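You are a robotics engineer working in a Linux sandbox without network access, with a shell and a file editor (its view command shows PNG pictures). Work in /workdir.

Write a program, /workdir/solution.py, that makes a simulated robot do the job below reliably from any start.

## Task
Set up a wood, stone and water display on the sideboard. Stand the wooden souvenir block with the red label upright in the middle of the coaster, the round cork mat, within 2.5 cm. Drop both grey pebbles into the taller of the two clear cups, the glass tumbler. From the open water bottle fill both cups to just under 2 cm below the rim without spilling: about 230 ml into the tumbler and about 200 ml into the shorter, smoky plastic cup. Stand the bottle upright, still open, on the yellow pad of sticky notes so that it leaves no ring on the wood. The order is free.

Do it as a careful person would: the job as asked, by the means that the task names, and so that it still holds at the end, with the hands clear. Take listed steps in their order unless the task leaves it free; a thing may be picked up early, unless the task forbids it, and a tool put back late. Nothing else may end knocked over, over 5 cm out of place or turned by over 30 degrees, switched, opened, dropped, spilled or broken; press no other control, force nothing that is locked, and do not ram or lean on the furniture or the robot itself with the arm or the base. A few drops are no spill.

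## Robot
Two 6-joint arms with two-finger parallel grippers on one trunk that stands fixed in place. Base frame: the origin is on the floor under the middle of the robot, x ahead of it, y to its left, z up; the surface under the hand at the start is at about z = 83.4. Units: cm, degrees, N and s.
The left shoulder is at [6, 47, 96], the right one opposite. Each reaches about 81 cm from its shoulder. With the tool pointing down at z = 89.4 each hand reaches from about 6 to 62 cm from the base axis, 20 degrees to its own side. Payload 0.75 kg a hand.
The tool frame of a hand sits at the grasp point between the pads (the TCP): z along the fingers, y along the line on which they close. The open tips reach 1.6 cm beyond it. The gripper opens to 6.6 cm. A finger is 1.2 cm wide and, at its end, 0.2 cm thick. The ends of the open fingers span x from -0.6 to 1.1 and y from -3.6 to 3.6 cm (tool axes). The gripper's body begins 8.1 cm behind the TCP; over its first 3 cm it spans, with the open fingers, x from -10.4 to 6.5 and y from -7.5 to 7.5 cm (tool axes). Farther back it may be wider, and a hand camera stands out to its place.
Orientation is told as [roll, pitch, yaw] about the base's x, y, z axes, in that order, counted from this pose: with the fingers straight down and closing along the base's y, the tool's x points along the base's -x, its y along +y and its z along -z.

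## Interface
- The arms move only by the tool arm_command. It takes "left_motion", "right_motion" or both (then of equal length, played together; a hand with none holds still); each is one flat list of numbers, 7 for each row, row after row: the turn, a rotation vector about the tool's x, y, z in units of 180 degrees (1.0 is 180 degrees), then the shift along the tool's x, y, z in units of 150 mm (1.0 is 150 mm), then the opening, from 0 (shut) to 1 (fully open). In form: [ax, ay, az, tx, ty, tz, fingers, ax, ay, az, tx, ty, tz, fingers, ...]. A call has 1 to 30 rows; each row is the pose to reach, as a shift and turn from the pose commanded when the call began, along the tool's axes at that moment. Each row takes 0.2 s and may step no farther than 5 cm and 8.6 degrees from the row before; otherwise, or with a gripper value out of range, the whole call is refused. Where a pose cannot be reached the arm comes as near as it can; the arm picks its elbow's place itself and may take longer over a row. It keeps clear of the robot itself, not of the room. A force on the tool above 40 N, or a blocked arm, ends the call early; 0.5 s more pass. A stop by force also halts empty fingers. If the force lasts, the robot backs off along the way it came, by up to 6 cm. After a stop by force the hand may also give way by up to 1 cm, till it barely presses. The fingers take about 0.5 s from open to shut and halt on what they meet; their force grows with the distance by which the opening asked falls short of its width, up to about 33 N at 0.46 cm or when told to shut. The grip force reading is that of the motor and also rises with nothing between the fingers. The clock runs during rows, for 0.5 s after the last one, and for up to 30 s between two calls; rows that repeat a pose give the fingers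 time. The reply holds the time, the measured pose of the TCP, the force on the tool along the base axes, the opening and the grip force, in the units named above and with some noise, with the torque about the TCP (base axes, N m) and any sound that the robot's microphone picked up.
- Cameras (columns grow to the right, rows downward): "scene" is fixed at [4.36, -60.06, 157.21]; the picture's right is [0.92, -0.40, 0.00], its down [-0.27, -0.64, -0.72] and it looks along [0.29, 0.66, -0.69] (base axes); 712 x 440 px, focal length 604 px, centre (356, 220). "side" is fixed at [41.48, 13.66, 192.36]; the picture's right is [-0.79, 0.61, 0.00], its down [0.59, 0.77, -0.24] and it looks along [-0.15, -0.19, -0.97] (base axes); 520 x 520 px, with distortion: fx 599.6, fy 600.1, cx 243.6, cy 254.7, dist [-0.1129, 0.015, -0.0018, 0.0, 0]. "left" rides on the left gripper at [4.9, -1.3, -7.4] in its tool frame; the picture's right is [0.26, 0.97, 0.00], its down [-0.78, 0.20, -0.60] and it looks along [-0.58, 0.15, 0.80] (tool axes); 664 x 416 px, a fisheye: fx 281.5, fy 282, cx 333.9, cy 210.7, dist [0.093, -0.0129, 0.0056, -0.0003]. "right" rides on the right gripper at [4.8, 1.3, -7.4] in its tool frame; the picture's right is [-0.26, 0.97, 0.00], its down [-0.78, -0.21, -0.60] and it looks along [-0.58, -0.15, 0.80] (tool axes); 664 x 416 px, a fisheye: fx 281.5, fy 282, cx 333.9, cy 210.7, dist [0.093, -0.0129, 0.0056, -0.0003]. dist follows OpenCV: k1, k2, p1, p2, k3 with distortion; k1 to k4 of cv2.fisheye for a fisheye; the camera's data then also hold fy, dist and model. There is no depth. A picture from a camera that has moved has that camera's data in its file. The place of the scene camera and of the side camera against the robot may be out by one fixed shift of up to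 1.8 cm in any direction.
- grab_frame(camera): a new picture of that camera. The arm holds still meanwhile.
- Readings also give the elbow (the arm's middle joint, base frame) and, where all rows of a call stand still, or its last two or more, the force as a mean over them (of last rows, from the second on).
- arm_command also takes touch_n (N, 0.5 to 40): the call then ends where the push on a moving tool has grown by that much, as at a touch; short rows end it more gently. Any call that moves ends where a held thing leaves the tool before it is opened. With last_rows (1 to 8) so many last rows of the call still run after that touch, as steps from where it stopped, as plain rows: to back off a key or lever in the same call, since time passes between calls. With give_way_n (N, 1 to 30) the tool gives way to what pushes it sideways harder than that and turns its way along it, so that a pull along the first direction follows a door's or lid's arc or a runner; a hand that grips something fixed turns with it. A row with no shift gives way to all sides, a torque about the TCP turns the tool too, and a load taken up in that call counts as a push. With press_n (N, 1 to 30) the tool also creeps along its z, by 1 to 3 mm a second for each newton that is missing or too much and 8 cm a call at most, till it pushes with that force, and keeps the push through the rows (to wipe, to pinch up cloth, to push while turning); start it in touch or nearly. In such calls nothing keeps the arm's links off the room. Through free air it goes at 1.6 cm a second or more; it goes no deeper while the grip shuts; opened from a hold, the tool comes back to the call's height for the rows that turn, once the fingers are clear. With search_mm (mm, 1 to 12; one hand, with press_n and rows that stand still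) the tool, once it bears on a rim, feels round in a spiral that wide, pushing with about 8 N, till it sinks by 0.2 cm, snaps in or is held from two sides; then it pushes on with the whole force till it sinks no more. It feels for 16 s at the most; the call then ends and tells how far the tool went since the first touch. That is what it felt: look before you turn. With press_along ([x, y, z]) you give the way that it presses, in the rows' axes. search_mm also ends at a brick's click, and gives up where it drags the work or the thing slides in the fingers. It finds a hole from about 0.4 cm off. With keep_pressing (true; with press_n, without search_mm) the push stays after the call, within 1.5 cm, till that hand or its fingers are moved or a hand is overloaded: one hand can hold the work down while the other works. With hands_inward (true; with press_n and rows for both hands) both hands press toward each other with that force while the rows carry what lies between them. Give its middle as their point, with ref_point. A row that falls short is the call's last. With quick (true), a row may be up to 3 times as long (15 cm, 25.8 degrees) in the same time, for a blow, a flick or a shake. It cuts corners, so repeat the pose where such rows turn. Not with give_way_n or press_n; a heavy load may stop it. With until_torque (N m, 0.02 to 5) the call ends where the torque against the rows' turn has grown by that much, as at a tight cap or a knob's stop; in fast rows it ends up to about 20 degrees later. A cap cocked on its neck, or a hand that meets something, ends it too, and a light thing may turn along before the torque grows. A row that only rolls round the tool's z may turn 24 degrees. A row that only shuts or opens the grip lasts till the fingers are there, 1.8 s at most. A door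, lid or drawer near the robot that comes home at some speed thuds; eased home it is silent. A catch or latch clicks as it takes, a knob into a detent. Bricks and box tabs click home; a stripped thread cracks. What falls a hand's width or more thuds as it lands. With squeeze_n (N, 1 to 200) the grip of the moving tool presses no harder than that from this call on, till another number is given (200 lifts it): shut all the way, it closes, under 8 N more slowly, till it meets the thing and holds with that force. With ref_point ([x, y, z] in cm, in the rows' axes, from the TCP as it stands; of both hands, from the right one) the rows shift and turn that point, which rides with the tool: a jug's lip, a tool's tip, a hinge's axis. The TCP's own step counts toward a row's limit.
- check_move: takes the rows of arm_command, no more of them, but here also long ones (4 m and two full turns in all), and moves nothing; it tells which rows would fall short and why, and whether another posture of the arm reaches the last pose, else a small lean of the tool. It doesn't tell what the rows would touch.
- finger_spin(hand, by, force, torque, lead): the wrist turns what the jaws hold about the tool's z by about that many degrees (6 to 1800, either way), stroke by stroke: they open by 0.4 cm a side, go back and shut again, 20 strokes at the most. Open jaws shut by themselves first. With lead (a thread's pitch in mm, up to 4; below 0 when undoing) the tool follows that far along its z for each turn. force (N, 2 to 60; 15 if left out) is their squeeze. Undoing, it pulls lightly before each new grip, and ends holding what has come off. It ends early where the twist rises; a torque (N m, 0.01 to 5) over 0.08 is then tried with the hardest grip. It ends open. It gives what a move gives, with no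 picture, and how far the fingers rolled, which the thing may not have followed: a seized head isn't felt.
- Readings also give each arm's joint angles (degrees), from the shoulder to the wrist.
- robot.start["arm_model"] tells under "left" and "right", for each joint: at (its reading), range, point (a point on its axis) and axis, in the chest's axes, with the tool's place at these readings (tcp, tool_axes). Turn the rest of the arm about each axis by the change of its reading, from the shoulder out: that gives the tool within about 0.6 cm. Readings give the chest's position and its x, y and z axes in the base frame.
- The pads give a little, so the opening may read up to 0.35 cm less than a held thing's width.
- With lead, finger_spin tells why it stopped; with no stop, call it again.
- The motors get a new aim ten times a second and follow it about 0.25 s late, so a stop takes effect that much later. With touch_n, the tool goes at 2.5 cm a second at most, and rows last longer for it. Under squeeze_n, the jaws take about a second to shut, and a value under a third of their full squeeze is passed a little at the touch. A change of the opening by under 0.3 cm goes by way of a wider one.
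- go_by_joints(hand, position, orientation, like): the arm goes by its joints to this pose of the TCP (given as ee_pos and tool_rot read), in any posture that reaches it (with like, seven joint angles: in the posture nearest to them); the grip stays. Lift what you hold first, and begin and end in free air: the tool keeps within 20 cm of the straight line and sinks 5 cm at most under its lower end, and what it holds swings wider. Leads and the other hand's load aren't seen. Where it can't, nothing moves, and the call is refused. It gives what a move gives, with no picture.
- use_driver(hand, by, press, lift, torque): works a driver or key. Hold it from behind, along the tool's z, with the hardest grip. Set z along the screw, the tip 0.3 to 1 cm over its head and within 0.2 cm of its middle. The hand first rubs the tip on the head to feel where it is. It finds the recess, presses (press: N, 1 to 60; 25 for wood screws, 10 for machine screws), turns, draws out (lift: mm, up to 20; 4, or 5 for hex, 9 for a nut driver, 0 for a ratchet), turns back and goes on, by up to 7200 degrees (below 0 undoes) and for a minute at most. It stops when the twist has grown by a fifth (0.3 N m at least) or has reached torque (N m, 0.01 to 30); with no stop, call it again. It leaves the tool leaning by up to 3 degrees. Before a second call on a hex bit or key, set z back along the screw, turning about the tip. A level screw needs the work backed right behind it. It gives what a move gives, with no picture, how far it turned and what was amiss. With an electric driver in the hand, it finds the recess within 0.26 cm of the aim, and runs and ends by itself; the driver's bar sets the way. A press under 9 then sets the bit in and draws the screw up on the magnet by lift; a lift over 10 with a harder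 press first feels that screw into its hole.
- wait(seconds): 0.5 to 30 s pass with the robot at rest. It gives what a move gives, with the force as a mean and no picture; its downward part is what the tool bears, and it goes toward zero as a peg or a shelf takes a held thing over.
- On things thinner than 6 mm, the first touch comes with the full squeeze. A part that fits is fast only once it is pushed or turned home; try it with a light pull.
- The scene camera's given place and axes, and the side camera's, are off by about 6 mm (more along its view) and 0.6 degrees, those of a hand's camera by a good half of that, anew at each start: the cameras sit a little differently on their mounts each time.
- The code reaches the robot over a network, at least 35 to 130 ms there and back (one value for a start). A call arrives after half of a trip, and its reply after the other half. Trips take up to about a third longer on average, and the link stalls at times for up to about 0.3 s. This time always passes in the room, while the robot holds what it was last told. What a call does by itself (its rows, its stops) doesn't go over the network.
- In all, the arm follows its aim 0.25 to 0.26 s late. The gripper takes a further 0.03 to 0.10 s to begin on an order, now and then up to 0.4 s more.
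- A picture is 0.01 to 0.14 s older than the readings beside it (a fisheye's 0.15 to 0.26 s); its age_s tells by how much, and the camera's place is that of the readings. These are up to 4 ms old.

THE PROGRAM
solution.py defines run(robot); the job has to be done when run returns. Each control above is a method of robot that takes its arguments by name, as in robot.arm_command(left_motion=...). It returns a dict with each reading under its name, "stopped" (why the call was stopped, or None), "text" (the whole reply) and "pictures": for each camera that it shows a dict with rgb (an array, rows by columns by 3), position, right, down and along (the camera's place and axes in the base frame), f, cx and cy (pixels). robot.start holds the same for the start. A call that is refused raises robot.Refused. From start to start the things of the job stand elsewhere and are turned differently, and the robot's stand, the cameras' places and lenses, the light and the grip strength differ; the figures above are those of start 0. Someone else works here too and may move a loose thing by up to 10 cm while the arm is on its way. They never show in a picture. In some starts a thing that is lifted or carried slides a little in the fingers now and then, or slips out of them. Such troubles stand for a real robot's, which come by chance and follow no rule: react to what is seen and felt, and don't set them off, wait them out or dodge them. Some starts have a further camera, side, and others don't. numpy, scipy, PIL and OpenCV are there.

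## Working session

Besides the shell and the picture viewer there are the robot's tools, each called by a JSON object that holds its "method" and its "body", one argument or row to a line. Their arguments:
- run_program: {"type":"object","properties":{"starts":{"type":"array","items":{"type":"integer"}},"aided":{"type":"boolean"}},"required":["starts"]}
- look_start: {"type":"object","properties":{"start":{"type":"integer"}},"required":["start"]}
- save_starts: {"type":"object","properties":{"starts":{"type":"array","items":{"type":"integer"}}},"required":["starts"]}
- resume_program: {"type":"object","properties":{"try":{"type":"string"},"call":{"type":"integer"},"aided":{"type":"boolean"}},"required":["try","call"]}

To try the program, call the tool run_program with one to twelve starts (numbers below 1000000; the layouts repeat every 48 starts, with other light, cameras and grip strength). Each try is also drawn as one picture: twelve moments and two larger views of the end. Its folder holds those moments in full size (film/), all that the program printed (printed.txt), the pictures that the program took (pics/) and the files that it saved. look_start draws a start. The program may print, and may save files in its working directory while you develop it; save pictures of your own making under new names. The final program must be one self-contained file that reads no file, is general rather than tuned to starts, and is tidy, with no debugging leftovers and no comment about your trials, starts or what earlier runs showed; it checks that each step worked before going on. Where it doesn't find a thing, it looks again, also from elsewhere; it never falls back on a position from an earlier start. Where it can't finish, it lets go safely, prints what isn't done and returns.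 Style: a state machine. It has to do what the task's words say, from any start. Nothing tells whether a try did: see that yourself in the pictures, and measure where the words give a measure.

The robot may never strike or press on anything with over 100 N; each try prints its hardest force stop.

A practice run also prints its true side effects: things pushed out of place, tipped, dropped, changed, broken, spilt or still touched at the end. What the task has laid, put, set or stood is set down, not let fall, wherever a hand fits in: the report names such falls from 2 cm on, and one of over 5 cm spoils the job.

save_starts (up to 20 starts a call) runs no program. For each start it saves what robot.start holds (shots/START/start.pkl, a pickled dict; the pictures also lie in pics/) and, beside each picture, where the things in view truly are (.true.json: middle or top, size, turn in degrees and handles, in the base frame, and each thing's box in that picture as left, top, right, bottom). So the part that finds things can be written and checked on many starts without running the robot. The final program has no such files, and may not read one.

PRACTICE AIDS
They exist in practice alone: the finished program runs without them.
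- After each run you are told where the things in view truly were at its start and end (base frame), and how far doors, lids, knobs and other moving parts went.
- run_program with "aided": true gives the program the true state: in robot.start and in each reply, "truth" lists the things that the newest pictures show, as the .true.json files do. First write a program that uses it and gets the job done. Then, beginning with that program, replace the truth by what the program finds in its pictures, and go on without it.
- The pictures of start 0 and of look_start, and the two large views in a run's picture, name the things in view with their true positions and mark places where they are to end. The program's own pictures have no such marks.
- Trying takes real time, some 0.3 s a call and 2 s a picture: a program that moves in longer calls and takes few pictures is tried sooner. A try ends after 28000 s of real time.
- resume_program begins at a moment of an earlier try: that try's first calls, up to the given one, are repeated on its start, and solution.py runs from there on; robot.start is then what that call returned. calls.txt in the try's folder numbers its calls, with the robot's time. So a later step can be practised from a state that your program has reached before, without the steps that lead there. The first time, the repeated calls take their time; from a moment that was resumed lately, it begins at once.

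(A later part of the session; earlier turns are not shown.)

```bash
cd /workdir; cp -r src v/src_run027; for d in runs/027_*; do echo $d; grep -E '!!|TRUTH MOVED|calm' $d/dev.txt | grep -v 'MOVED pebble' | cut -c1-150; done; python dev/t80.py '027*'
```

```text
runs/027_start171
 74 104.9    TRUTH MOVED wooden souvenir block [35.4, 12.5, 94.0] -> [35.3, 12.4, 90.3] tilt 0
235 302.7    level v45 tilt 44.5 44 peak 6.10 (0.49) est 6.10+-0.11 bias -0.6 ease 25 content 298 prior 6.04 calm
250 318.6    level v48 tilt 44.9 44 peak 7.50 (0.37) est 7.48+-0.11 bias -0.4 ease 24 content 241 prior 7.28 calm
290 358.4    level v59 tilt 45.9 45 peak 4.45 (0.65) est 4.46+-0.11 bias -0.1 ease 26 content 91 prior 4.46 calm
310 379.0    level v64 tilt 45.9 45 peak 5.50 (0.66) est 5.53+-0.09 bias -1.1 ease 25 content 48 prior 5.58 calm
338 411.6    TRUTH MOVED water bottle [54.6, -34.2, 98.3] -> [54.9, -33.9, 95.1] tilt 0
runs/027_start172
 72 109.2    TRUTH MOVED wooden souvenir block [37.8, 18.4, 93.8] -> [38.0, 18.2, 90.3] tilt 0
220 291.2    level v40 tilt 46.5 47 peak 6.20 (0.51) est 6.20+-0.13 bias 1.0 ease 28 content 296 prior 6.14 calm
236 307.9    level v44 tilt 46.2 47 peak 7.25 (0.50) est 7.25+-0.10 bias 0.9 ease 27 content 253 prior 7.27 calm
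273 348.3    level v54 tilt 45.6 46 peak 4.65 (0.83) est 4.61+-0.08 bias 0.8 ease 28 content 96 prior 4.55 calm
290 367.1    level v58 tilt 46.3 46 peak 5.75 (0.84) est 5.73+-0.08 bias 0.5 ease 27 content 52 prior 5.61 calm
319 401.3    TRUTH MOVED water bottle [54.9, -32.1, 97.4] -> [54.8, -31.9, 95.1] tilt 0
runs/027_start173
 74 110.9    TRUTH MOVED wooden souvenir block [30.1, 12.6, 94.1] -> [30.3, 12.4, 90.3] tilt 0
115 174.3 !! Trouble: the pebble 2 is not where it was.
231 319.3    level v42 tilt 45.9 47 peak 6.20 (0.55) est 6.19+-0.15 bias 1.3 ease 29 content 298 prior 6.26 calm
245 335.4    level v45 tilt 45.7 47 peak 7.30 (0.55) est 7.28+-0.13 bias 1.1 ease 28 content 252 prior 7.26 calm
278 375.1    level v53 tilt 45.9 47 peak 4.40 (0.74) est 4.41+-0.09 bias 1.0 ease 32 content 103 prior 4.56 calm
294 393.8    level v57 tilt 45.9 47 peak 5.55 (0.83) est 5.55+-0.08 bias 1.2 ease 33 content 58 prior 5.61 calm
324 430.5    TRUTH MOVED water bottle [51.0, -29.7, 98.5] -> [51.3, -29.2, 95.1] tilt 0
runs/027_start174
 72 106.4    TRUTH MOVED wooden souvenir block [30.9, 15.0, 94.1] -> [30.8, 14.9, 90.3] tilt 0
217 290.7    level v40 tilt 46.4 47 peak 6.10 (0.40) est 6.13+-0.19 bias 0.4 ease 27 content 298 prior 6.15 calm
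231 306.4    level v43 tilt 46.3 47 peak 7.20 (0.45) est 7.21+-0.12 bias 0.4 ease 27 content 254 prior 7.21 calm
269 346.9    level v53 tilt 45.0 45 peak 4.60 (0.69) est 4.60+-0.10 bias -0.1 ease 25 content 98 prior 4.55 calm
286 365.9    level v57 tilt 46.0 46 peak 5.55 (0.68) est 5.56+-0.10 bias -0.7 ease 24 content 60 prior 5.57 calm
311 396.9    TRUTH MOVED water bottle [54.8, -33.5, 98.6] -> [55.3, -33.5, 95.1] tilt 0
runs/027_start175
 72 110.8    TRUTH MOVED wooden souvenir block [35.7, 32.8, 93.6] -> [35.6, 32.8, 90.3] tilt 0
223 291.9    level v39 tilt 46.3 47 peak 6.30 (0.63) est 6.27+-0.13 bias 1.6 ease 28 content 292 prior 6.21 calm
237 306.6    level v42 tilt 46.3 47 peak 7.10 (0.59) est 7.18+-0.13 bias 1.1 ease 29 content 254 prior 7.27 calm
244 317.0    level v43 tilt 46.5 47 peak 7.25 (0.53) est 7.26+-0.11 bias 1.1 ease 29 content 251 prior 7.29 calm
285 359.3    level v54 tilt 46.8 47 peak 4.70 (0.75) est 4.65+-0.12 bias 0.1 ease 26 content 93 prior 4.56 calm
302 377.6    level v58 tilt 47.2 47 peak 5.60 (0.76) est 5.58+-0.12 bias 0.0 ease 26 content 56 prior 5.53 calm
332 412.3    TRUTH MOVED water bottle [51.0, -18.4, 99.0] -> [51.0, -18.2, 95.1] tilt 0
runs/027_start176
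 47  78.4 !! Trouble: the block slipped out of the fingers.
 52  85.5    TRUTH MOVED wooden souvenir block [28.8, 4.9, 89.7] -> [28.5, 5.1, 89.7] tilt 0
 93 146.6    TRUTH MOVED wooden souvenir block [32.6, 23.0, 94.2] -> [32.7, 22.9, 90.3] tilt 0
244 339.4    level v45 tilt 47.0 47 peak 6.10 (0.42) est 6.15+-0.19 bias -0.0 ease 26 content 296 prior 6.12 calm
259 355.8    level v49 tilt 46.8 46 peak 7.30 (0.41) est 7.30+-0.14 bias -0.0 ease 25 content 249 prior 7.25 calm
299 399.8    level v60 tilt 45.5 44 peak 4.60 (0.66) est 4.56+-0.11 bias -1.2 ease 21 content 94 prior 4.48 calm
316 419.8    level v64 tilt 46.7 45 peak 5.55 (0.71) est 5.56+-0.11 bias -1.8 ease 22 content 53 prior 5.58 calm
346 456.4    TRUTH MOVED water bottle [51.9, -29.5, 98.5] -> [52.4, -29.3, 95.1] tilt 0
runs/027_start177
 73 105.4    TRUTH MOVED wooden souvenir block [30.9, 16.5, 94.2] -> [31.1, 16.3, 90.3] tilt 0
229 283.8    level v42 tilt 46.5 46 peak 6.15 (0.54) est 6.16+-0.11 bias -0.3 ease 28 content 298 prior 6.24 calm
245 299.7    level v46 tilt 46.4 46 peak 7.40 (0.51) est 7.37+-0.12 bias -0.3 ease 26 content 248 prior 7.26 calm
285 339.9    level v57 tilt 45.4 44 peak 4.60 (0.75) est 4.60+-0.10 bias -0.2 ease 25 content 91 prior 4.52 calm
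304 359.6    level v62 tilt 46.6 45 peak 5.45 (0.75) est 5.44+-0.11 bias -1.6 ease 25 content 57 prior 5.54 calm
311 372.0    level v63 tilt 45.8 44 peak 5.60 (0.81) est 5.57+-0.11 bias -1.6 ease 26 content 52 prior 5.58 calm
340 405.0    TRUTH MOVED water bottle [53.6, -26.4, 98.9] -> [53.7, -26.8, 95.1] tilt 0
runs/027_start178
 71 106.5    TRUTH MOVED wooden souvenir block [31.0, 21.1, 93.8] -> [31.3, 21.2, 90.3] tilt 0
221 287.3    level v41 tilt 46.3 46 peak 6.45 (0.59) est 6.43+-0.11 bias 0.5 ease 27 content 288 prior 6.14 calm
235 302.9    level v44 tilt 46.8 47 peak 7.25 (0.55) est 7.24+-0.11 bias 0.4 ease 26 content 254 prior 7.23 calm
274 344.4    level v55 tilt 45.8 46 peak 4.60 (0.65) est 4.58+-0.12 bias -0.1 ease 25 content 99 prior 4.46 calm
288 361.2    level v58 tilt 46.4 46 peak 5.60 (0.75) est 5.59+-0.09 bias -0.1 ease 25 content 59 prior 5.54 calm
317 396.7    TRUTH MOVED water bottle [53.8, -34.7, 98.9] -> [53.8, -34.6, 95.1] tilt 0
027_start171   low 4.7 (goal 5.5)  low 4.8 (goal 5.5)  low 4.2 (goal 5.5)  low 3.8 (goal 5.5)
027_start172   low 4.9 (goal 5.5)  low 4.8 (goal 5.5)  low 4.8 (goal 5.5)  low 3.8 (goal 5.5)
027_start173   low 5.0 (goal 5.5)  low 5.1 (goal 5.5)  low 4.4 (goal 5.5)  low 4.2 (goal 5.5)
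027_start174   low 4.6 (goal 5.5)  low 4.6 (goal 5.5)  low 5.2 (goal 5.5)  low 4.0 (goal 5.5)
027_start175   low 4.9 (goal 5.5)  low 5.0 (goal 5.5)  low 4.9 (goal 5.5)  low 4.1 (goal 5.5)  low 3.4 (goal 5.5)
027_start176   low 4.8 (goal 5.5)  low 4.9 (goal 5.5)  low 4.7 (goal 5.5)  low 3.9 (goal 5.5)
027_start177   low 4.9 (goal 5.5)  low 4.9 (goal 5.5)  low 4.8 (goal 5.5)  low 4.3 (goal 5.5)  low 4.8 (goal 5.5)
027_start178   low 5.0 (goal 5.5)  low 5.1 (goal 5.5)  low 4.6 (goal 5.5)  low 4.3 (goal 5.5)
```

```bash
cd /workdir && cat src/10_view.py src/30_calib.py
```

```text
# ---------------------------------------------------------------- pictures

def sample(image, uv):
    """Bilinear samples of an image at pixels of any array shape; zero outside."""
    flat = np.asarray(uv, np.float32).reshape(-1, 2)
    count = len(flat)
    flat = np.concatenate([flat, np.zeros((-count % 1024, 2), np.float32)]).reshape(-1, 1024, 2)
    out = cv2.remap(image, flat, None, cv2.INTER_LINEAR)
    return out.reshape((-1,) + image.shape[2:])[:count].reshape(np.shape(uv)[:-1] + image.shape[2:])


class Camera:
    """A hand's fisheye camera at a place, with its axes as the columns of a matrix."""

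    def __init__(self, picture):
        self.place = np.array(picture["position"], float)
        self.axes = turn(turn_of(np.array([picture[k] for k in ("right", "down", "along")], float).T))
        self.focal = np.array([picture["f"], picture.get("fy", picture["f"])], float)
        self.centre = np.array([picture["cx"], picture["cy"]], float)
        self.dist = [float(k) for k in picture["dist"][:4]]
        self.size = picture["rgb"].shape[:2]

    def posed(self, place, axes):
        other = copy.copy(self)
        other.place, other.axes = place, axes
        return other

    def _stretch(self, angle):
        k, a2 = self.dist, angle * angle
        return 1 + a2 * (k[0] + a2 * (k[1] + a2 * (k[2] + a2 * k[3])))

    def pixels(self, points):
        local = (np.asarray(points) - self.place) @ self.axes
        radius = np.hypot(local[..., 0], local[..., 1]) + 1e-9
        angle = np.minimum(np.arctan2(radius, local[..., 2]), 1.6)
        return local[..., :2] * (angle * self._stretch(angle) / radius)[..., None] * self.focal + self.centre

    def rays(self, uv):
        m = (np.asarray(uv, float) - self.centre) / self.focal
        radius = np.hypot(m[..., 0], m[..., 1]) + 1e-9
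        angle = radius
        for _ in range(8):
            angle = radius / self._stretch(angle)
        return np.concatenate([m * (np.sin(angle) / radius)[..., None], np.cos(angle)[..., None]], -1) @ self.axes.T

    def carried(self, place, axes):
        """This camera, given in a tool's frame, with the tool at a pose."""
        return self.posed(place + axes @ self.place, axes @ self.axes)

    def outline(self, points, tangents):
        """Pixels and picture normals of points on curves."""
        uv = self.pixels(points)
        along = unit(self.pixels(points + 0.05 * tangents) - uv)
        return uv, np.stack([-along[..., 1], along[..., 0]], -1)


def log_colours(rgb):
    """The picture's logarithm, whose differences hardly depend on the light."""
    return np.log(rgb.astype(np.float32) + 14.0)


def edge_tensor(log):
    """Products of the colour gradients, with the grey ones counting most."""
    log = cv2.GaussianBlur(log, (0, 0), 0.7)
    grey = log.mean(2, keepdims=True)
    log = grey + 0.6 * (log - grey)
    gx, gy = cv2.Scharr(log, -1, 1, 0, scale=1 / 32), cv2.Scharr(log, -1, 0, 1, scale=1 / 32)
    return np.dstack([(gx * gx).mean(2), (gx * gy).mean(2), (gy * gy).mean(2)])


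def edge_strength(tensor, uv, normals):
    """How fast the picture changes along the normals."""
    t = sample(tensor, uv)
    nx, ny = normals[..., 0], normals[..., 1]
    return np.sqrt(np.maximum(t[..., 0] * nx * nx + 2 * t[..., 1] * nx * ny + t[..., 2] * ny * ny, 0))


def edge_field(tensor, spread, floor):
    """The edges' directions as doubled-angle vectors of length up to one."""
    t = cv2.GaussianBlur(tensor, (0, 0), spread)
    energy = t[..., 0] + t[..., 2] + floor ** 2
    return np.dstack([(t[..., 0] - t[..., 2]) / energy, 2 * t[..., 1] / energy])


def edge_agreement(field, uv, normals):
    """From -1 to 1: how well the picture's edges run along an outline. Texture gives about 0."""
    f = sample(field, uv)
    nx, ny = normals[..., 0], normals[..., 1]
    return f[..., 0] * (nx * nx - ny * ny) + f[..., 1] * 2 * nx * ny


def grid(*axes):
    return np.stack(np.meshgrid(*axes, indexing="ij"), -1).reshape(-1, len(axes))


def span(reach, step):
    count = int(round(reach / step))
    return np.arange(-count, count + 1) * step


# A finger's corners in tool axes; y counts from its pad.
FINGER_EDGES = (
    [(2.14, 2.04, -3.64), (0.82, 0.15, 1.92)],
    [(0.82, 0.0, 1.92), (0.17, -0.1, 1.39), (-2.44, 0.61, -5.05)],
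    [(-1.6, 0.66, -5.33), (0.41, 0.06, -0.21), (1.15, 0.5, -4.2), (1.9, 0.64, -4.95)],
    [(1.8, 0.64, -5.42), (-1.6, 0.66, -5.33)],
)
FINGER_SOLIDS = (
    [(0.82, 0.0, 1.92), (0.82, 0.2, 1.92), (0.17, -0.1, 1.39), (2.14, 2.04, -3.64), (1.83, 0.62, -3.49),
     (-2.44, 0.61, -5.05), (-2.4, 0.61, -5.6), (-2.4, 2.4, -5.6)],
    [(x, y, z) for y in (0.62, 2.5) for x, z in
     ((1.9, -3.55), (2.5, -4.1), (2.72, -4.8), (2.55, -5.4), (2.0, -5.75), (-1.7, -5.75))],
    [(x, y, z) for y in (0.62, 2.5) for x in (-1.7, 2.0) for z in (-5.7, -8.0)],
)


def at_opening(points, side, opening):
    return (np.asarray(points, float) + [-0.05, opening / 2, -0.22]) * [1, side, 1]


def finger_mask(mount, opening, margin):
    """Where a hand's camera sees past its own fingers and inside the lens's circle."""
    mask = np.zeros(mount.size, np.uint8)
    cv2.circle(mask, tuple(int(c) for c in mount.centre), 338, 1, -1)
    for side in (-1, 1):
        for solid in FINGER_SOLIDS:
            corners = at_opening(solid, side, opening)
            share = np.linspace(0, 1, 7)[:, None, None, None]
            chords = (corners[:, None] * share + corners[None] * (1 - share)).reshape(-1, 3)
            cv2.fillConvexPoly(mask, cv2.convexHull(np.round(mount.pixels(chords)).astype(np.int32)), 0)
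    mask[:2] = mask[-2:] = mask[:, :2] = mask[:, -2:] = 0
    return cv2.erode(mask, cv2.getStructuringElement(cv2.MORPH_ELLIPSE, (2 * margin + 1,) * 2))


def calibrate_mount(mount, rgb):
    """The camera's true place on the hand, from where it shows the open fingers."""
    tensor = edge_tensor(log_colours(rgb))
    points, tangents = joined(*[polyline(at_opening(edge, side, FULL_OPENING), 0.25)
                                for edge in FINGER_EDGES for side in (-1, 1)])
    field = edge_field(tensor, 2.5, 0.02)
    shifts = grid(*[span(0.72, 0.08)] * 3)
    _, normals = mount.outline(points, tangents)
    best = shifts[np.argmax(edge_agreement(field, mount.pixels(points - shifts[:, None]), normals).mean(1))]
    for step in (0.03, 0.01):
        shifts = best + grid(*[span(4 * step, step)] * 3)
        strength = edge_strength(tensor, mount.pixels(points - shifts[:, None]), normals)
        best = shifts[np.argmax(np.sqrt(strength).mean(1))]
    return mount.posed(mount.place + best, mount.axes)


# ---------------------------------------------------------------- views and the arms' calibration

class View:
    """A picture of a hand's camera, with the joint angles at which it was taken."""

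    def __init__(self, side, joints, mount, rgb, mask):
        self.side, self.joints, self.mount, self.rgb, self.mask = side, joints, mount, rgb, mask
        self.tensor = edge_tensor(log_colours(rgb)) * mask[..., None]
        self.colours = cv2.GaussianBlur(log_colours(rgb), (0, 0), 1.2)
        grey = cv2.GaussianBlur(log_colours(rgb.mean(2)), (0, 0), 0.6)
        self.grey = np.clip((grey - np.log(14.0)) * 86, 0, 255).astype(np.uint8)
        self.fields = {}
        self.locate(np.zeros(6))

    def locate(self, offsets):
        self.tcp, self.tool, _ = forward(self.side, self.joints + offsets)
        self.camera = self.mount.carried(self.tcp, self.tool)

    def field(self, spread):
        if spread not in self.fields:
            self.fields[spread] = edge_field(self.tensor, spread, 0.012) * self.mask[..., None]
        return self.fields[spread]

    def shows(self, uv):
        return sample(self.mask, uv) > 0

    def within(self, origin, axes):
        """This view as if a frame at this pose lay on the sideboard at x = y = 0."""
        other = copy.copy(self)
        other.camera = self.camera.posed(TABLE * UP + (self.camera.place - origin) @ axes, axes.T @ self.camera.axes)
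        return other

    def hiding(self, name, origin, axes):
        """This view without the part that a thing at a pose covers."""
        other = copy.copy(self)
        other.mask = self.mask.copy()
        for x, y, half_x, half_y, radius, bottom, top in SOLIDS[name]:
            corners = np.array(level_corners(half_x, half_y, 0))[:, None] + dots(radius + 0.3, 0) + [x, y, 0]
            skin = corners.reshape(-1, 1, 3) + np.linspace(max(bottom, 0), top, 6)[:, None] * UP
            skin = origin + skin.reshape(-1, 3) @ axes.T
            skin = skin[(skin - self.camera.place) @ self.camera.axes[:, 2] > 0]
            if len(skin):
                cv2.fillConvexPoly(other.mask, cv2.convexHull(self.camera.pixels(skin).astype(np.int32)), 0)
        return other

    def features(self):
        """Rays in the camera's axes and descriptors of the picture's distinct spots."""
        sift = cv2.SIFT_create(1500, 3, 0.015, 10)
        spots, looks = sift.detectAndCompute(self.grey, cv2.erode(self.mask, None, iterations=2))
        if len(spots) < 2:
            return np.zeros((2, 3)), np.zeros((2, 128))
        rays = self.camera.rays([spot.pt for spot in spots]) @ self.camera.axes
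        return rays, np.sqrt(looks / looks.sum(1, keepdims=True))


def ray_gaps(place_a, rays_a, place_b, rays_b):
    """The angle by which two cameras' rays miss each other."""
    base = unit(place_b - place_a)
    levers = np.sqrt((np.cross(rays_a, base) ** 2 + np.cross(rays_b, base) ** 2).sum(-1))
    return (np.cross(rays_a, rays_b) * base).sum(-1) / (levers + 1e-9)


def matched_rays(views):
    """Spots that two views share: the views' numbers and the rays in their cameras' axes."""
    features, found = [view.features() for view in views], []
    for i, j in itertools.combinations(range(len(views)), 2):
        a, b = views[i].camera, views[j].camera
        if not 4 < np.linalg.norm(a.place - b.place) < 36:
            continue
        unlike = np.sqrt(np.maximum(2 - 2 * features[i][1] @ features[j][1].T, 0))
        partner, nearest = unlike.argmin(1), np.partition(unlike, 1, axis=1)
        good = (nearest[:, 0] < 0.8 * nearest[:, 1]) & (unlike.argmin(0)[partner] == np.arange(len(partner)))
        rays_a, rays_b = features[i][0][good], features[j][0][partner[good]]
        world_a, world_b = rays_a @ a.axes.T, rays_b @ b.axes.T
        good = (np.abs(ray_gaps(a.place, world_a, b.place, world_b)) < 0.1) & ((rays_a * rays_b).sum(1) < 0.998)
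        found.append((np.full(good.sum(), i), np.full(good.sum(), j), rays_a[good], rays_b[good]))
    return [np.concatenate(column) for column in zip(*found)]


def calibrate_arms(views):
    """Each arm's true joint angles less its readings, from the spots that its views share. Places the views too."""
    first, second, rays_a, rays_b = matched_rays(views)
    offset_doubt = np.radians([1.0, 1.0, 1.0, 2.0, 2.0, 2.5])
    nudge_doubt = np.r_[np.radians([0.4] * 3), [0.2] * 3]
    sides = np.array([view.side for view in views])
    joints = np.array([view.joints for view in views])
    mount_places = np.array([view.mount.place for view in views])
    mount_axes = np.array([view.mount.axes for view in views])

    def cameras(x):
        tcp, tool = np.zeros((len(views), 3)), np.zeros((len(views), 3, 3))
        for side, offsets in zip(SHOULDERS, x[:12].reshape(2, 6) * offset_doubt):
            tcp[sides == side], tool[sides == side], _ = forward(side, joints[sides == side] + offsets)
        nudges = x[12:].reshape(-1, 6) * nudge_doubt
        tool = turn(nudges[:, :3]) @ tool
        return tcp + nudges[:, 3:] + np.einsum("nij,nj->ni", tool, mount_places), tool @ mount_axes

    def misfit(x, noise):
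        places, axes = cameras(x)
        gaps = ray_gaps(places[first], np.einsum("nij,nj->ni", axes[first], rays_a),
                        places[second], np.einsum("nij,nj->ni", axes[second], rays_b)) / noise
        return np.r_[0.7 * gaps / np.sqrt(1 + gaps ** 2 / 4), x]

    x = np.zeros(12 + 6 * len(views))
    for noise in (0.02, 0.008, 0.003, 0.002):
        x = least_squares(misfit, x, args=(noise,), max_nfev=12).x
    offsets = dict(zip(SHOULDERS, x[:12].reshape(2, 6) * offset_doubt))
    for view, place, axes in zip(views, *cameras(x)):
        view.locate(offsets[view.side])
        view.camera = view.camera.posed(place, axes)
    return offsets
```

```bash
cd /workdir && cat src/40_shapes.py
```

```text
# ---------------------------------------------------------------- what the things look like

BRIGHTER = np.array([1.2, 1.2, 0.6])
REDDER = np.array([4.0, -4.0, 0.0])
YELLOWER = np.array([1.5, 1.5, -3.0])


def ring(radius, height, count, opaque=False):
    """A level circle as points, tangents and the ways from which they can be seen."""
    points, tangents = circle(radius, height, count)
    return points, tangents, np.cross(tangents, UP) * opaque


def face(corners, normal, spacing):
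    points, tangents = polyline(corners, spacing, closed=True)
    return points, tangents, np.tile(np.array(normal, float), (len(points), 1))


def level_corners(half_x, half_y, height):
    return [(half_x * i, half_y * j, height) for i, j in ((-1, -1), (1, -1), (1, 1), (-1, 1))]


def front_corners(x, right, left, low, high):
    return [(x, right, low), (x, left, low), (x, left, high), (x, right, high)]


def box(y, half_x, half_y, low, high, spacing):
    """The top and the sides of a box."""
    bottom, top = (np.array(level_corners(half_x, half_y, height)) + [0, y, 0] for height in (low, high))
    return [face(top, UP, spacing)] + [face([bottom[k - 1], bottom[k], top[k], top[k - 1]],
                                            np.cross(top[k] - top[k - 1], UP), spacing) for k in range(4)]


def border(corners, spacing=1.5):
    return polyline(corners, spacing, closed=True)[0]


def dots(radius, height, count=12):
    return circle(radius, height, count)[0]


class Shape:
    """A thing's edges and contrasts in its own frame. A pose is x, y and the turn about the vertical.

    curves: edges fixed on the thing. profiles: heights and radii of round parts, whose outline depends on the view.
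    contrasts: pairs of points, the way in which the first differ in colour from the second, and whence that shows.
    period: the turn after which it looks the same, or 0 for a round thing.
    warmth: points, and the least and the most by which red exceeds blue there.
    """

    def __init__(self, curves, profiles=(), contrasts=(), period=0.0, warmth=None):
        self.curves, self.period, self.warmth = joined(*curves), period, warmth
        self.wobble = span(0.135, 0.045) if period else [0.0]
        self.contrasts = [(*contrast, UP)[:4] for contrast in contrasts]
        pieces = [polyline([(r, 0, h) for h, r in profile], 0.9) for profile in profiles]
        self.slopes = joined(*pieces) if pieces else None
        self.middle = UP * np.concatenate([part[0][:, 2] for part in curves + pieces]).mean()

    def contours(self, poses, eye):
        """Points, tangents and visibility of the edges, for each pose, as seen from a place."""
        origins = on_table(poses)[:, None]
        spin = np.swapaxes(about(2, poses[:, 2]), 1, 2)
        points, tangents, normals = (part @ spin for part in self.curves)
        points = points + origins
        seen = ((eye - points) * normals).sum(-1) >= 0
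        if self.slopes is None:
            return points, tangents, seen
        (radius, _, height), (flare, _, rise) = self.slopes[0].T, self.slopes[1].T
        to_eye = eye - origins
        distance = np.hypot(to_eye[..., 0], to_eye[..., 1]) + 1e-6
        toward = to_eye * [1, 1, 0] / distance[..., None]
        cosine = (radius + flare / rise * (to_eye[..., 2] - height)) / distance
        sine = np.sqrt(np.maximum(1 - cosine ** 2, 0))
        points, tangents, seen = [points], [tangents], [seen]
        for hand in (-1, 1):
            outward = toward * cosine[..., None] + hand * np.cross(UP, toward) * sine[..., None]
            points.append(origins + outward * radius[:, None] + UP * height[:, None])
            tangents.append(outward * flare[:, None] + UP * rise[:, None])
            seen.append(sine > 0.3)
        return np.concatenate(points, 1), np.concatenate(tangents, 1), np.concatenate(seen, 1)

    def edge_sums(self, view, poses, spread):
        """How well a view's edges run along the thing's, summed over the share that it shows, and that share."""
        points, tangents, seen = self.contours(poses, view.camera.place)
        uv, normals = view.camera.outline(points, tangents)
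        shares = (seen & view.shows(uv)) / np.maximum(seen.sum(1, keepdims=True), 1)
        agreement = edge_agreement(view.field(spread), uv, normals) - self.discoloured(view, poses)
        return np.array([(agreement * shares).sum(1), shares.sum(1)])

    def discoloured(self, view, poses):
        """What counts against each pose for a colour that is too warm or too cold."""
        if not self.warmth:
            return 0.0
        points, least, most = self.warmth
        uv = view.camera.pixels(on_table(poses)[:, None] + points @ np.swapaxes(about(2, poses[:, 2]), 1, 2))
        warmth = sample(view.colours, uv) @ [1, 0, -1]
        amiss = np.clip(np.abs(warmth - np.clip(warmth, least, most)) / 0.25, 0, 1) * view.shows(uv)
        return 0.4 * amiss.mean(1, keepdims=True)

    def contrast_sums(self, view, poses):
        """The same for the contrasts."""
        origins, spin = on_table(poses), np.swapaxes(about(2, poses[:, 2]), 1, 2)
        facing = [(unit(view.camera.place - origins) * (whence @ spin)).sum(1) > 0.12 for *_, whence in self.contrasts]
        sums = np.zeros((2, len(poses)))
        for (inner, outer, way, _), faces in zip(self.contrasts, facing):
            a, b = (view.camera.pixels(points @ spin + origins[:, None]) for points in (inner, outer))
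            shares = (view.shows(a) & view.shows(b)) * (faces / np.maximum(sum(facing), 1) / len(inner))[:, None]
            sums += (np.tanh((sample(view.colours, a) - sample(view.colours, b)) @ way) * shares).sum(1), shares.sum(1)
        return sums

    def likeness(self, views, poses, slack, by_contrast=0.5):
        """About 0 where the views show nothing of the kind, up to 1 where the thing is within slack of a pose."""
        edges, contrasts = np.zeros((2, 2, len(poses)))
        by_contrast = by_contrast if self.contrasts else 0.0
        middles = on_table(poses) + self.middle
        for view in views:
            camera = view.camera
            ranges = np.linalg.norm(middles - camera.place, axis=1)
            framed = (np.abs(camera.pixels(middles) - camera.centre) < camera.centre + 60).all(1)
            near = np.flatnonzero(framed & (ranges < SIGHT_RANGE))
            for part in np.array_split(near, len(near) // 1000 + 1) if len(near) else ():
                if by_contrast < 1:
                    spread = np.round(2 * slack * camera.focal[0] / np.median(ranges[near])) / 2
                    edges[:, part] += self.edge_sums(view, poses[part], np.clip(spread, 1.2, 6))
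                if by_contrast > 0:
                    contrasts[:, part] += self.contrast_sums(view, poses[part])
        means = [total / (shown + 0.2 * np.sqrt(len(views))) for total, shown in (edges, contrasts)]
        return (1 - by_contrast) * means[0] + by_contrast * means[1]


class Stone(Shape):
    """A grey ellipsoid."""

    def __init__(self, half_axes):
        super().__init__([ring(1.0, half_axes[2], 20)], warmth=(half_axes[2] * UP[None], -2.0, 0.22))
        self.half_axes, self.wobble = np.array(half_axes), np.arange(6) * np.pi / 6

    def contours(self, poses, eye):
        middles, stretch = on_table(poses) + self.middle, about(2, poses[:, 2]) * self.half_axes
        sight = unit(np.linalg.solve(stretch, (eye - middles)[..., None])[..., 0])
        across = unit(np.cross(sight, [0.6, 0.8, 0.0]))
        plane = np.stack([across, np.cross(sight, across), 0 * sight], 1) @ np.swapaxes(stretch, 1, 2)
        points, tangents, _ = self.curves
        return middles[:, None] + points @ plane, tangents @ plane, np.ones((len(poses), len(points)), bool)


SIGHT_RANGE = 58.0
TUMBLER_RIM, CUP_RIM = (9.2, 3.88), (7.5, 3.7)
BOTTLE_PROFILE = [(0.6, 3.15), (13.2, 3.15), (14.3, 2.95), (18.9, 1.28)]
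BOTTLE_HEIGHT, MOUTH_RADIUS = 21.3, 1.15
COASTER_HEIGHT, PAD_HEIGHT, PEBBLE_HEIGHT = 0.6, 1.0, 1.3
HEADSTOCK_Y = -3.9
LABEL = border(front_corners(-2.5, -3.6, 3.6, 1.4, 2.6))
OVER_LABEL = border(level_corners(0.6, 3.6, 4)) - 1.3 * AHEAD
BLOCK_TOP = border(level_corners(1.8, 4.3, 4), 2.2)
CHEST_FRONT = border(front_corners(-6.75, -9.5, 9.5, 2, 10.5), 3)
LAMP_POST = border([(0, 0, 2), (0, 0, 30)])

SHAPES = {
    "coaster": Shape([ring(4.97, 0.5, 40)], contrasts=[(dots(4.2, 0.6), dots(5.9, 0.3), BRIGHTER),
                                                       (dots(2.5, 0.6), dots(6.5, 0.3), BRIGHTER)]),
    "pad": Shape([face(level_corners(3.8, 3.8, 0.75), UP, 0.8)], period=np.pi / 2,
                 contrasts=[(dots(3.0, 1.0), dots(6.2, 0.5), YELLOWER + BRIGHTER / 3),
                            (dots(2.2, 1.0), dots(6.6, 0.5), YELLOWER + BRIGHTER / 3)]),
    "block": Shape([*box(0, 2.5, 5, 0, 4, 0.9), face(front_corners(-2.5, -4.6, 4.6, 0.4, 3.6), -AHEAD, 1.2),
                    *box(HEADSTOCK_Y, 0.5, 1.2, 8.4, 12.5, 1.0), *box(HEADSTOCK_Y, 0.45, 0.8, 4.0, 8.4, 1.5)[1::2]],
                   period=2 * np.pi, warmth=(BLOCK_TOP, 0.25, 2.0),
                   contrasts=[(LABEL, OVER_LABEL, REDDER, -AHEAD),
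                              (LABEL * [-1, 1, 1], OVER_LABEL * [-1, 1, 1], -REDDER, AHEAD),
                              (BLOCK_TOP, BLOCK_TOP * [3.0, 1.7, 0.5], BRIGHTER)]),
    "tumbler": Shape([ring(TUMBLER_RIM[1], TUMBLER_RIM[0], 44), ring(3.4, 0.1, 24, opaque=True)],
                     [[(1.0, 3.55), (8.6, 3.9)]]),
    "cup": Shape([ring(CUP_RIM[1], CUP_RIM[0], 36), ring(3.2, 0.1, 24, opaque=True)], [[(0.6, 3.25), (7.2, 3.72)]]),
    "bottle": Shape([ring(radius, height, count, opaque=True) for radius, height, count in (
        (2.9, 0.2, 20), (3.15, 6.22, 20), (3.15, 6.6, 16), (3.15, 11.35, 28), (1.55, 19.85, 16), (1.55, 20.2, 16))],
        [BOTTLE_PROFILE]),
    "pebble": Stone((1.27, 1.03, PEBBLE_HEIGHT / 2)),
    "lid": Shape([ring(1.55, 1.0, 20)], contrasts=[(dots(0.9, 1.3), dots(2.8, 0.6), YELLOWER)]),
    "wall": Shape([face([(0, -16, 0), (0, 16, 0)], UP, 1.0)],
                  contrasts=[(border([(3, -16, 0), (3, 16, 0)]), border([(-1.2, -16, 0), (-1.2, 16, 0)]), BRIGHTER)]),
    "lamp": Shape([face(front_corners(0, -0.7, 0.7, 2, 30), (0, 0, 0), 1.5)],
                  contrasts=[(LAMP_POST + [0, y, 0], LAMP_POST, BRIGHTER) for y in (-2.2, 2.2)]),
    "trophy": Shape([ring(2.95, 3.0, 16)],
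                    [[(0.3, 3.0), (2.6, 3.0)], [(4.0, 1.8), (7.0, 0.55), (9.5, 0.85), (11.0, 0.4), (15.0, 0.4)]],
                    contrasts=[(dots(1.0, 17.3, 8), dots(3.2, 17.3, 8), YELLOWER),
                               (dots(1.0, 4.6, 8), dots(3.0, 4.6, 8), YELLOWER)]),
    "chest": Shape([face(front_corners(-6.75, -11, 11, 0.2, 12), (0, 0, 0), 1.2)],
                   contrasts=[(CHEST_FRONT, CHEST_FRONT * [1, 1.35, 1.9] - [0, 0, 5.6], REDDER)]),
}


def peaks(spots, scores, apart, count):
    """The numbers of the best spots that lie apart from each other."""
    chosen, scores = [], scores.copy()
    for _ in range(count):
        chosen.append(np.argmax(scores))
        scores[np.linalg.norm(spots - spots[chosen[-1]], axis=1) < apart] = -np.inf
    return chosen


def search(shape, views, places, count=6, yaw=None):
    """The likeliest poses of a thing near the places, and near a yaw if one is given, with their likeness."""
    turns = np.arange(0, shape.period - 0.01, np.pi / 12) if yaw is None else yaw + span(np.pi / 4, np.pi / 12)
    if shape.period:
        coarse = places[::3]
        poses = np.c_[np.repeat(coarse, len(turns[::2]), 0), np.tile(turns[::2], len(coarse))]
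        seeds = poses[peaks(poses[:, :2], shape.likeness(views, poses, 0, by_contrast=1), 3.0, count)]
    else:
        poses = np.c_[places, np.zeros(len(places))]
        seeds = poses[peaks(places, shape.likeness(views, poses, 0.33), 2.5, count)]
    found = []
    for pose in seeds:
        for reach, step in ((3.0, 1.0), (1.0, 0.5)) if shape.period else ():
            poses = [pose[0], pose[1], 0] + grid(span(reach, step), span(reach, step), turns)
            pose = poses[np.argmax(shape.likeness(views, poses, 0.7 * step))]
        poses = pose + grid(span(0.6, 0.15), span(0.6, 0.15), shape.wobble)
        scores = shape.likeness(views, poses, 0.16)
        found.append((float(scores.max()), poses[np.argmax(scores)]))
    return sorted(found, key=lambda entry: -entry[0])


def fit(shape, view, origin, axes, pivot, doubt, reach):
    """Lay a thing's edges on those of one picture. Gives its origin and axes as that hand sees them.

    doubt: how far it may be turned about the pivot (radians) and shifted, and moved and turned on its own base.
    reach: how far from the guess its edges may lie, in cm.
    """
    scale = np.repeat(doubt, (3, 3, 2, 1))

    def posed(x):
        swing, shift, (dx, dy, spin) = turn(x[:3] * scale[:3]), x[3:6] * scale[3:6], x[6:] * scale[6:]
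        return pivot + swing @ (origin + axes @ [dx, dy, 0] - pivot) + shift, swing @ axes @ about(2, spin)

    x = np.zeros(9)
    distance = np.linalg.norm(origin + axes @ shape.middle - view.camera.place)
    for pixels in np.geomspace(max(reach * view.camera.focal[0] / distance, 3.0), 2.0, 5):
        camera = view.within(*posed(x)).camera
        points, tangents, seen = (part[0] for part in shape.contours(np.zeros((1, 3)), camera.place))
        uv, normals = camera.outline(points, tangents)
        seen = seen & view.shows(uv)
        points, uv, normals, steps = points[seen] - TABLE * UP, uv[seen], normals[seen], span(pixels, 0.25)
        if len(points) < 6:
            break
        strength = edge_strength(view.tensor, uv[:, None] + normals[:, None] * steps[:, None], normals[:, None])
        best = (np.sqrt(strength) * np.exp(-0.5 * (steps / pixels) ** 2)).argmax(1)
        found = uv + normals * steps[best, None]
        weight = np.minimum(strength.max(1) / 0.03, 1) * (best > 0) * (best < len(steps) - 1)

        def misfit(x):
            place, spin = posed(x)
            errors = ((view.camera.pixels(place + points @ spin.T) - found) * normals).sum(1) / max(pixels / 3, 1.0)
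            return np.r_[0.6 * weight * errors / np.sqrt(1 + errors ** 2 / 3), x]

        x = least_squares(misfit, x, max_nfev=10).x
    return posed(x)


def best_fit(shape, view, frames, poses, pivot, doubt):
    """Likeness, origin and axes of a thing's best fit to a close view, tried at poses in each of some frames."""
    scores = np.concatenate([shape.likeness([view.within(*frame)], poses, 0.25, 0.2) for frame in frames])
    origins = np.concatenate([origin + poses[:, :2] @ axes[:, :2].T for origin, axes in frames])
    spins = np.concatenate([axes @ about(2, poses[:, 2]) for _, axes in frames])
    spots, astray = np.c_[origins, 8 * spins[:, 0]], np.linalg.norm(origins - np.median(origins, 0), axis=1)
    chosen = set(peaks(spots, scores, 0.8, 4) + peaks(spots, scores - 0.12 * astray, 0.45, 5))
    fits = [fit(shape, view, origins[k], spins[k], pivot, doubt, 0.35) for k in chosen]
    scores = [shape.likeness([view.within(*frame)], np.zeros((1, 3)), 0.08, 0.2)[0] for frame in fits]
    return max(scores), *fits[int(np.argmax(scores))]
```

```bash
cd /workdir && grep -H '!!' runs/02[0-7]_*/dev.txt | sed 's#runs/##; s#/dev.txt##' | cut -c1-130 | tail -50
```

```text
023_start157: 58  98.4 !! Trouble: the right arm stopped: stopped in row 1 (right hand): the force on the tool passed its limit at
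023_start157:105 159.1 !! Trouble: the pebble 1 slipped out of the fingers.
023_start157:134 212.3 !! Trouble: the pebble 1 is not to be seen.
023_start157:157 259.3 !! Trouble: the pebble 1 is not to be seen.
023_start157:179 297.2 !! Trouble: the pebble 1 is not to be seen.
023_start157:201 335.3 !! Trouble: the pebble 1 is not to be seen.
023_start157:209 346.0 !! Trouble: the pebble 2 is not where it was.
023_start157:434 622.6 !! Not done: drop one pebble into the tumbler.
023_start159:134 198.8 !! Trouble: the fingers found no hold on the pebble 2.
023_start159:141 205.9 !! Trouble: the pebble 2 is not where it was.
024_start132: 33  30.3 !! Trouble: no room to grasp the pebble.
024_start132: 33  30.3 !! Trouble: no room to grasp the pebble.
024_start132: 33  30.3 !! Trouble: no room to grasp the pebble.
024_start132: 33  30.3 !! Trouble: no room to grasp the pebble.
024_start132: 33  30.3 !! Trouble: no room to grasp the pebble.
024_start132: 40  65.4 !! Trouble: the pebble 2 is not where it was.
024_start132: 85 121.6 !! Not done: drop one pebble into the tumbler.
024_start140: 66  84.2 !! Trouble: the right arm stopped: stopped in row 2 (right hand): the held thing left the tool; the command
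024_start140:110 124.2 !! Trouble: the right arm stopped: stopped in row 2 (right hand): the held thing left the tool; the command
024_start140:153 164.3 !! Trouble: the right arm stopped: stopped in row 4 (right hand): the held thing left the tool; the command
024_start140:205 226.1 !! Trouble: the tumbler is not where it was.
024_start140:251 283.0 !! Trouble: the fingers found no hold on the pebble 2.
024_start140:255 288.7 !! Trouble: no room to grasp the pebble.
024_start140:255 288.7 !! Trouble: no room to grasp the pebble.
024_start140:255 288.7 !! Trouble: no room to grasp the pebble.
024_start140:255 288.7 !! Trouble: no room to grasp the pebble.
024_start140:256 293.9 !! Not done: drop the other pebble into the tumbler.
024_start146: 65  85.3 !! Trouble: the right arm stopped: stopped in row 5 (right hand): the held thing left the tool; the command
024_start146:108 137.3 !! Trouble: the fingers found no hold on the pebble 1.
024_start146:189 218.3 !! Trouble: the fingers found no hold on the pebble 2.
024_start146:221 246.9 !! Trouble: the fingers found no hold on the pebble 2.
024_start146:256 279.0 !! Trouble: the fingers found no hold on the pebble 2.
024_start157:100 130.4 !! Trouble: the right arm stopped: stopped in row 4 (right hand): the held thing left the tool; the command
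024_start157:120 164.5 !! Trouble: the pebble 2 is not where it was.
024_start159:101 133.2 !! Trouble: the pebble 2 is not where it was.
024_start159:142 182.6 !! Trouble: the right arm stopped: stopped in row 5 (right hand): the held thing left the tool; the command
024_start159:182 231.1 !! Trouble: the right arm stopped: stopped in row 4 (right hand): the held thing left the tool; the command
024_start159:221 278.9 !! Trouble: the fingers found no hold on the pebble 2.
025_start157: 41  65.9 !! Trouble: the pebble 1 is not where it was.
025_start157:138 204.4 !! Trouble: the pebble fell beside the tumbler.
025_start157:138 204.4 !! Trouble: no room to grasp the pebble.
025_start157:138 204.4 !! Trouble: no room to grasp the pebble.
025_start157:138 204.4 !! Trouble: no room to grasp the pebble.
025_start157:138 204.4 !! Trouble: no room to grasp the pebble.
025_start157:193 291.1 !! Not done: drop the other pebble into the tumbler.
026_start165:255 340.1 !! Trouble: the cup is not where it was.
026_start166: 85 129.3 !! Trouble: the pebble 1 is not where it was.
026_start169: 88 144.9 !! Trouble: the pebble 1 is not where it was.
027_start173:115 174.3 !! Trouble: the pebble 2 is not where it was.
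027_start176: 47  78.4 !! Trouble: the block slipped out of the fingers.
```

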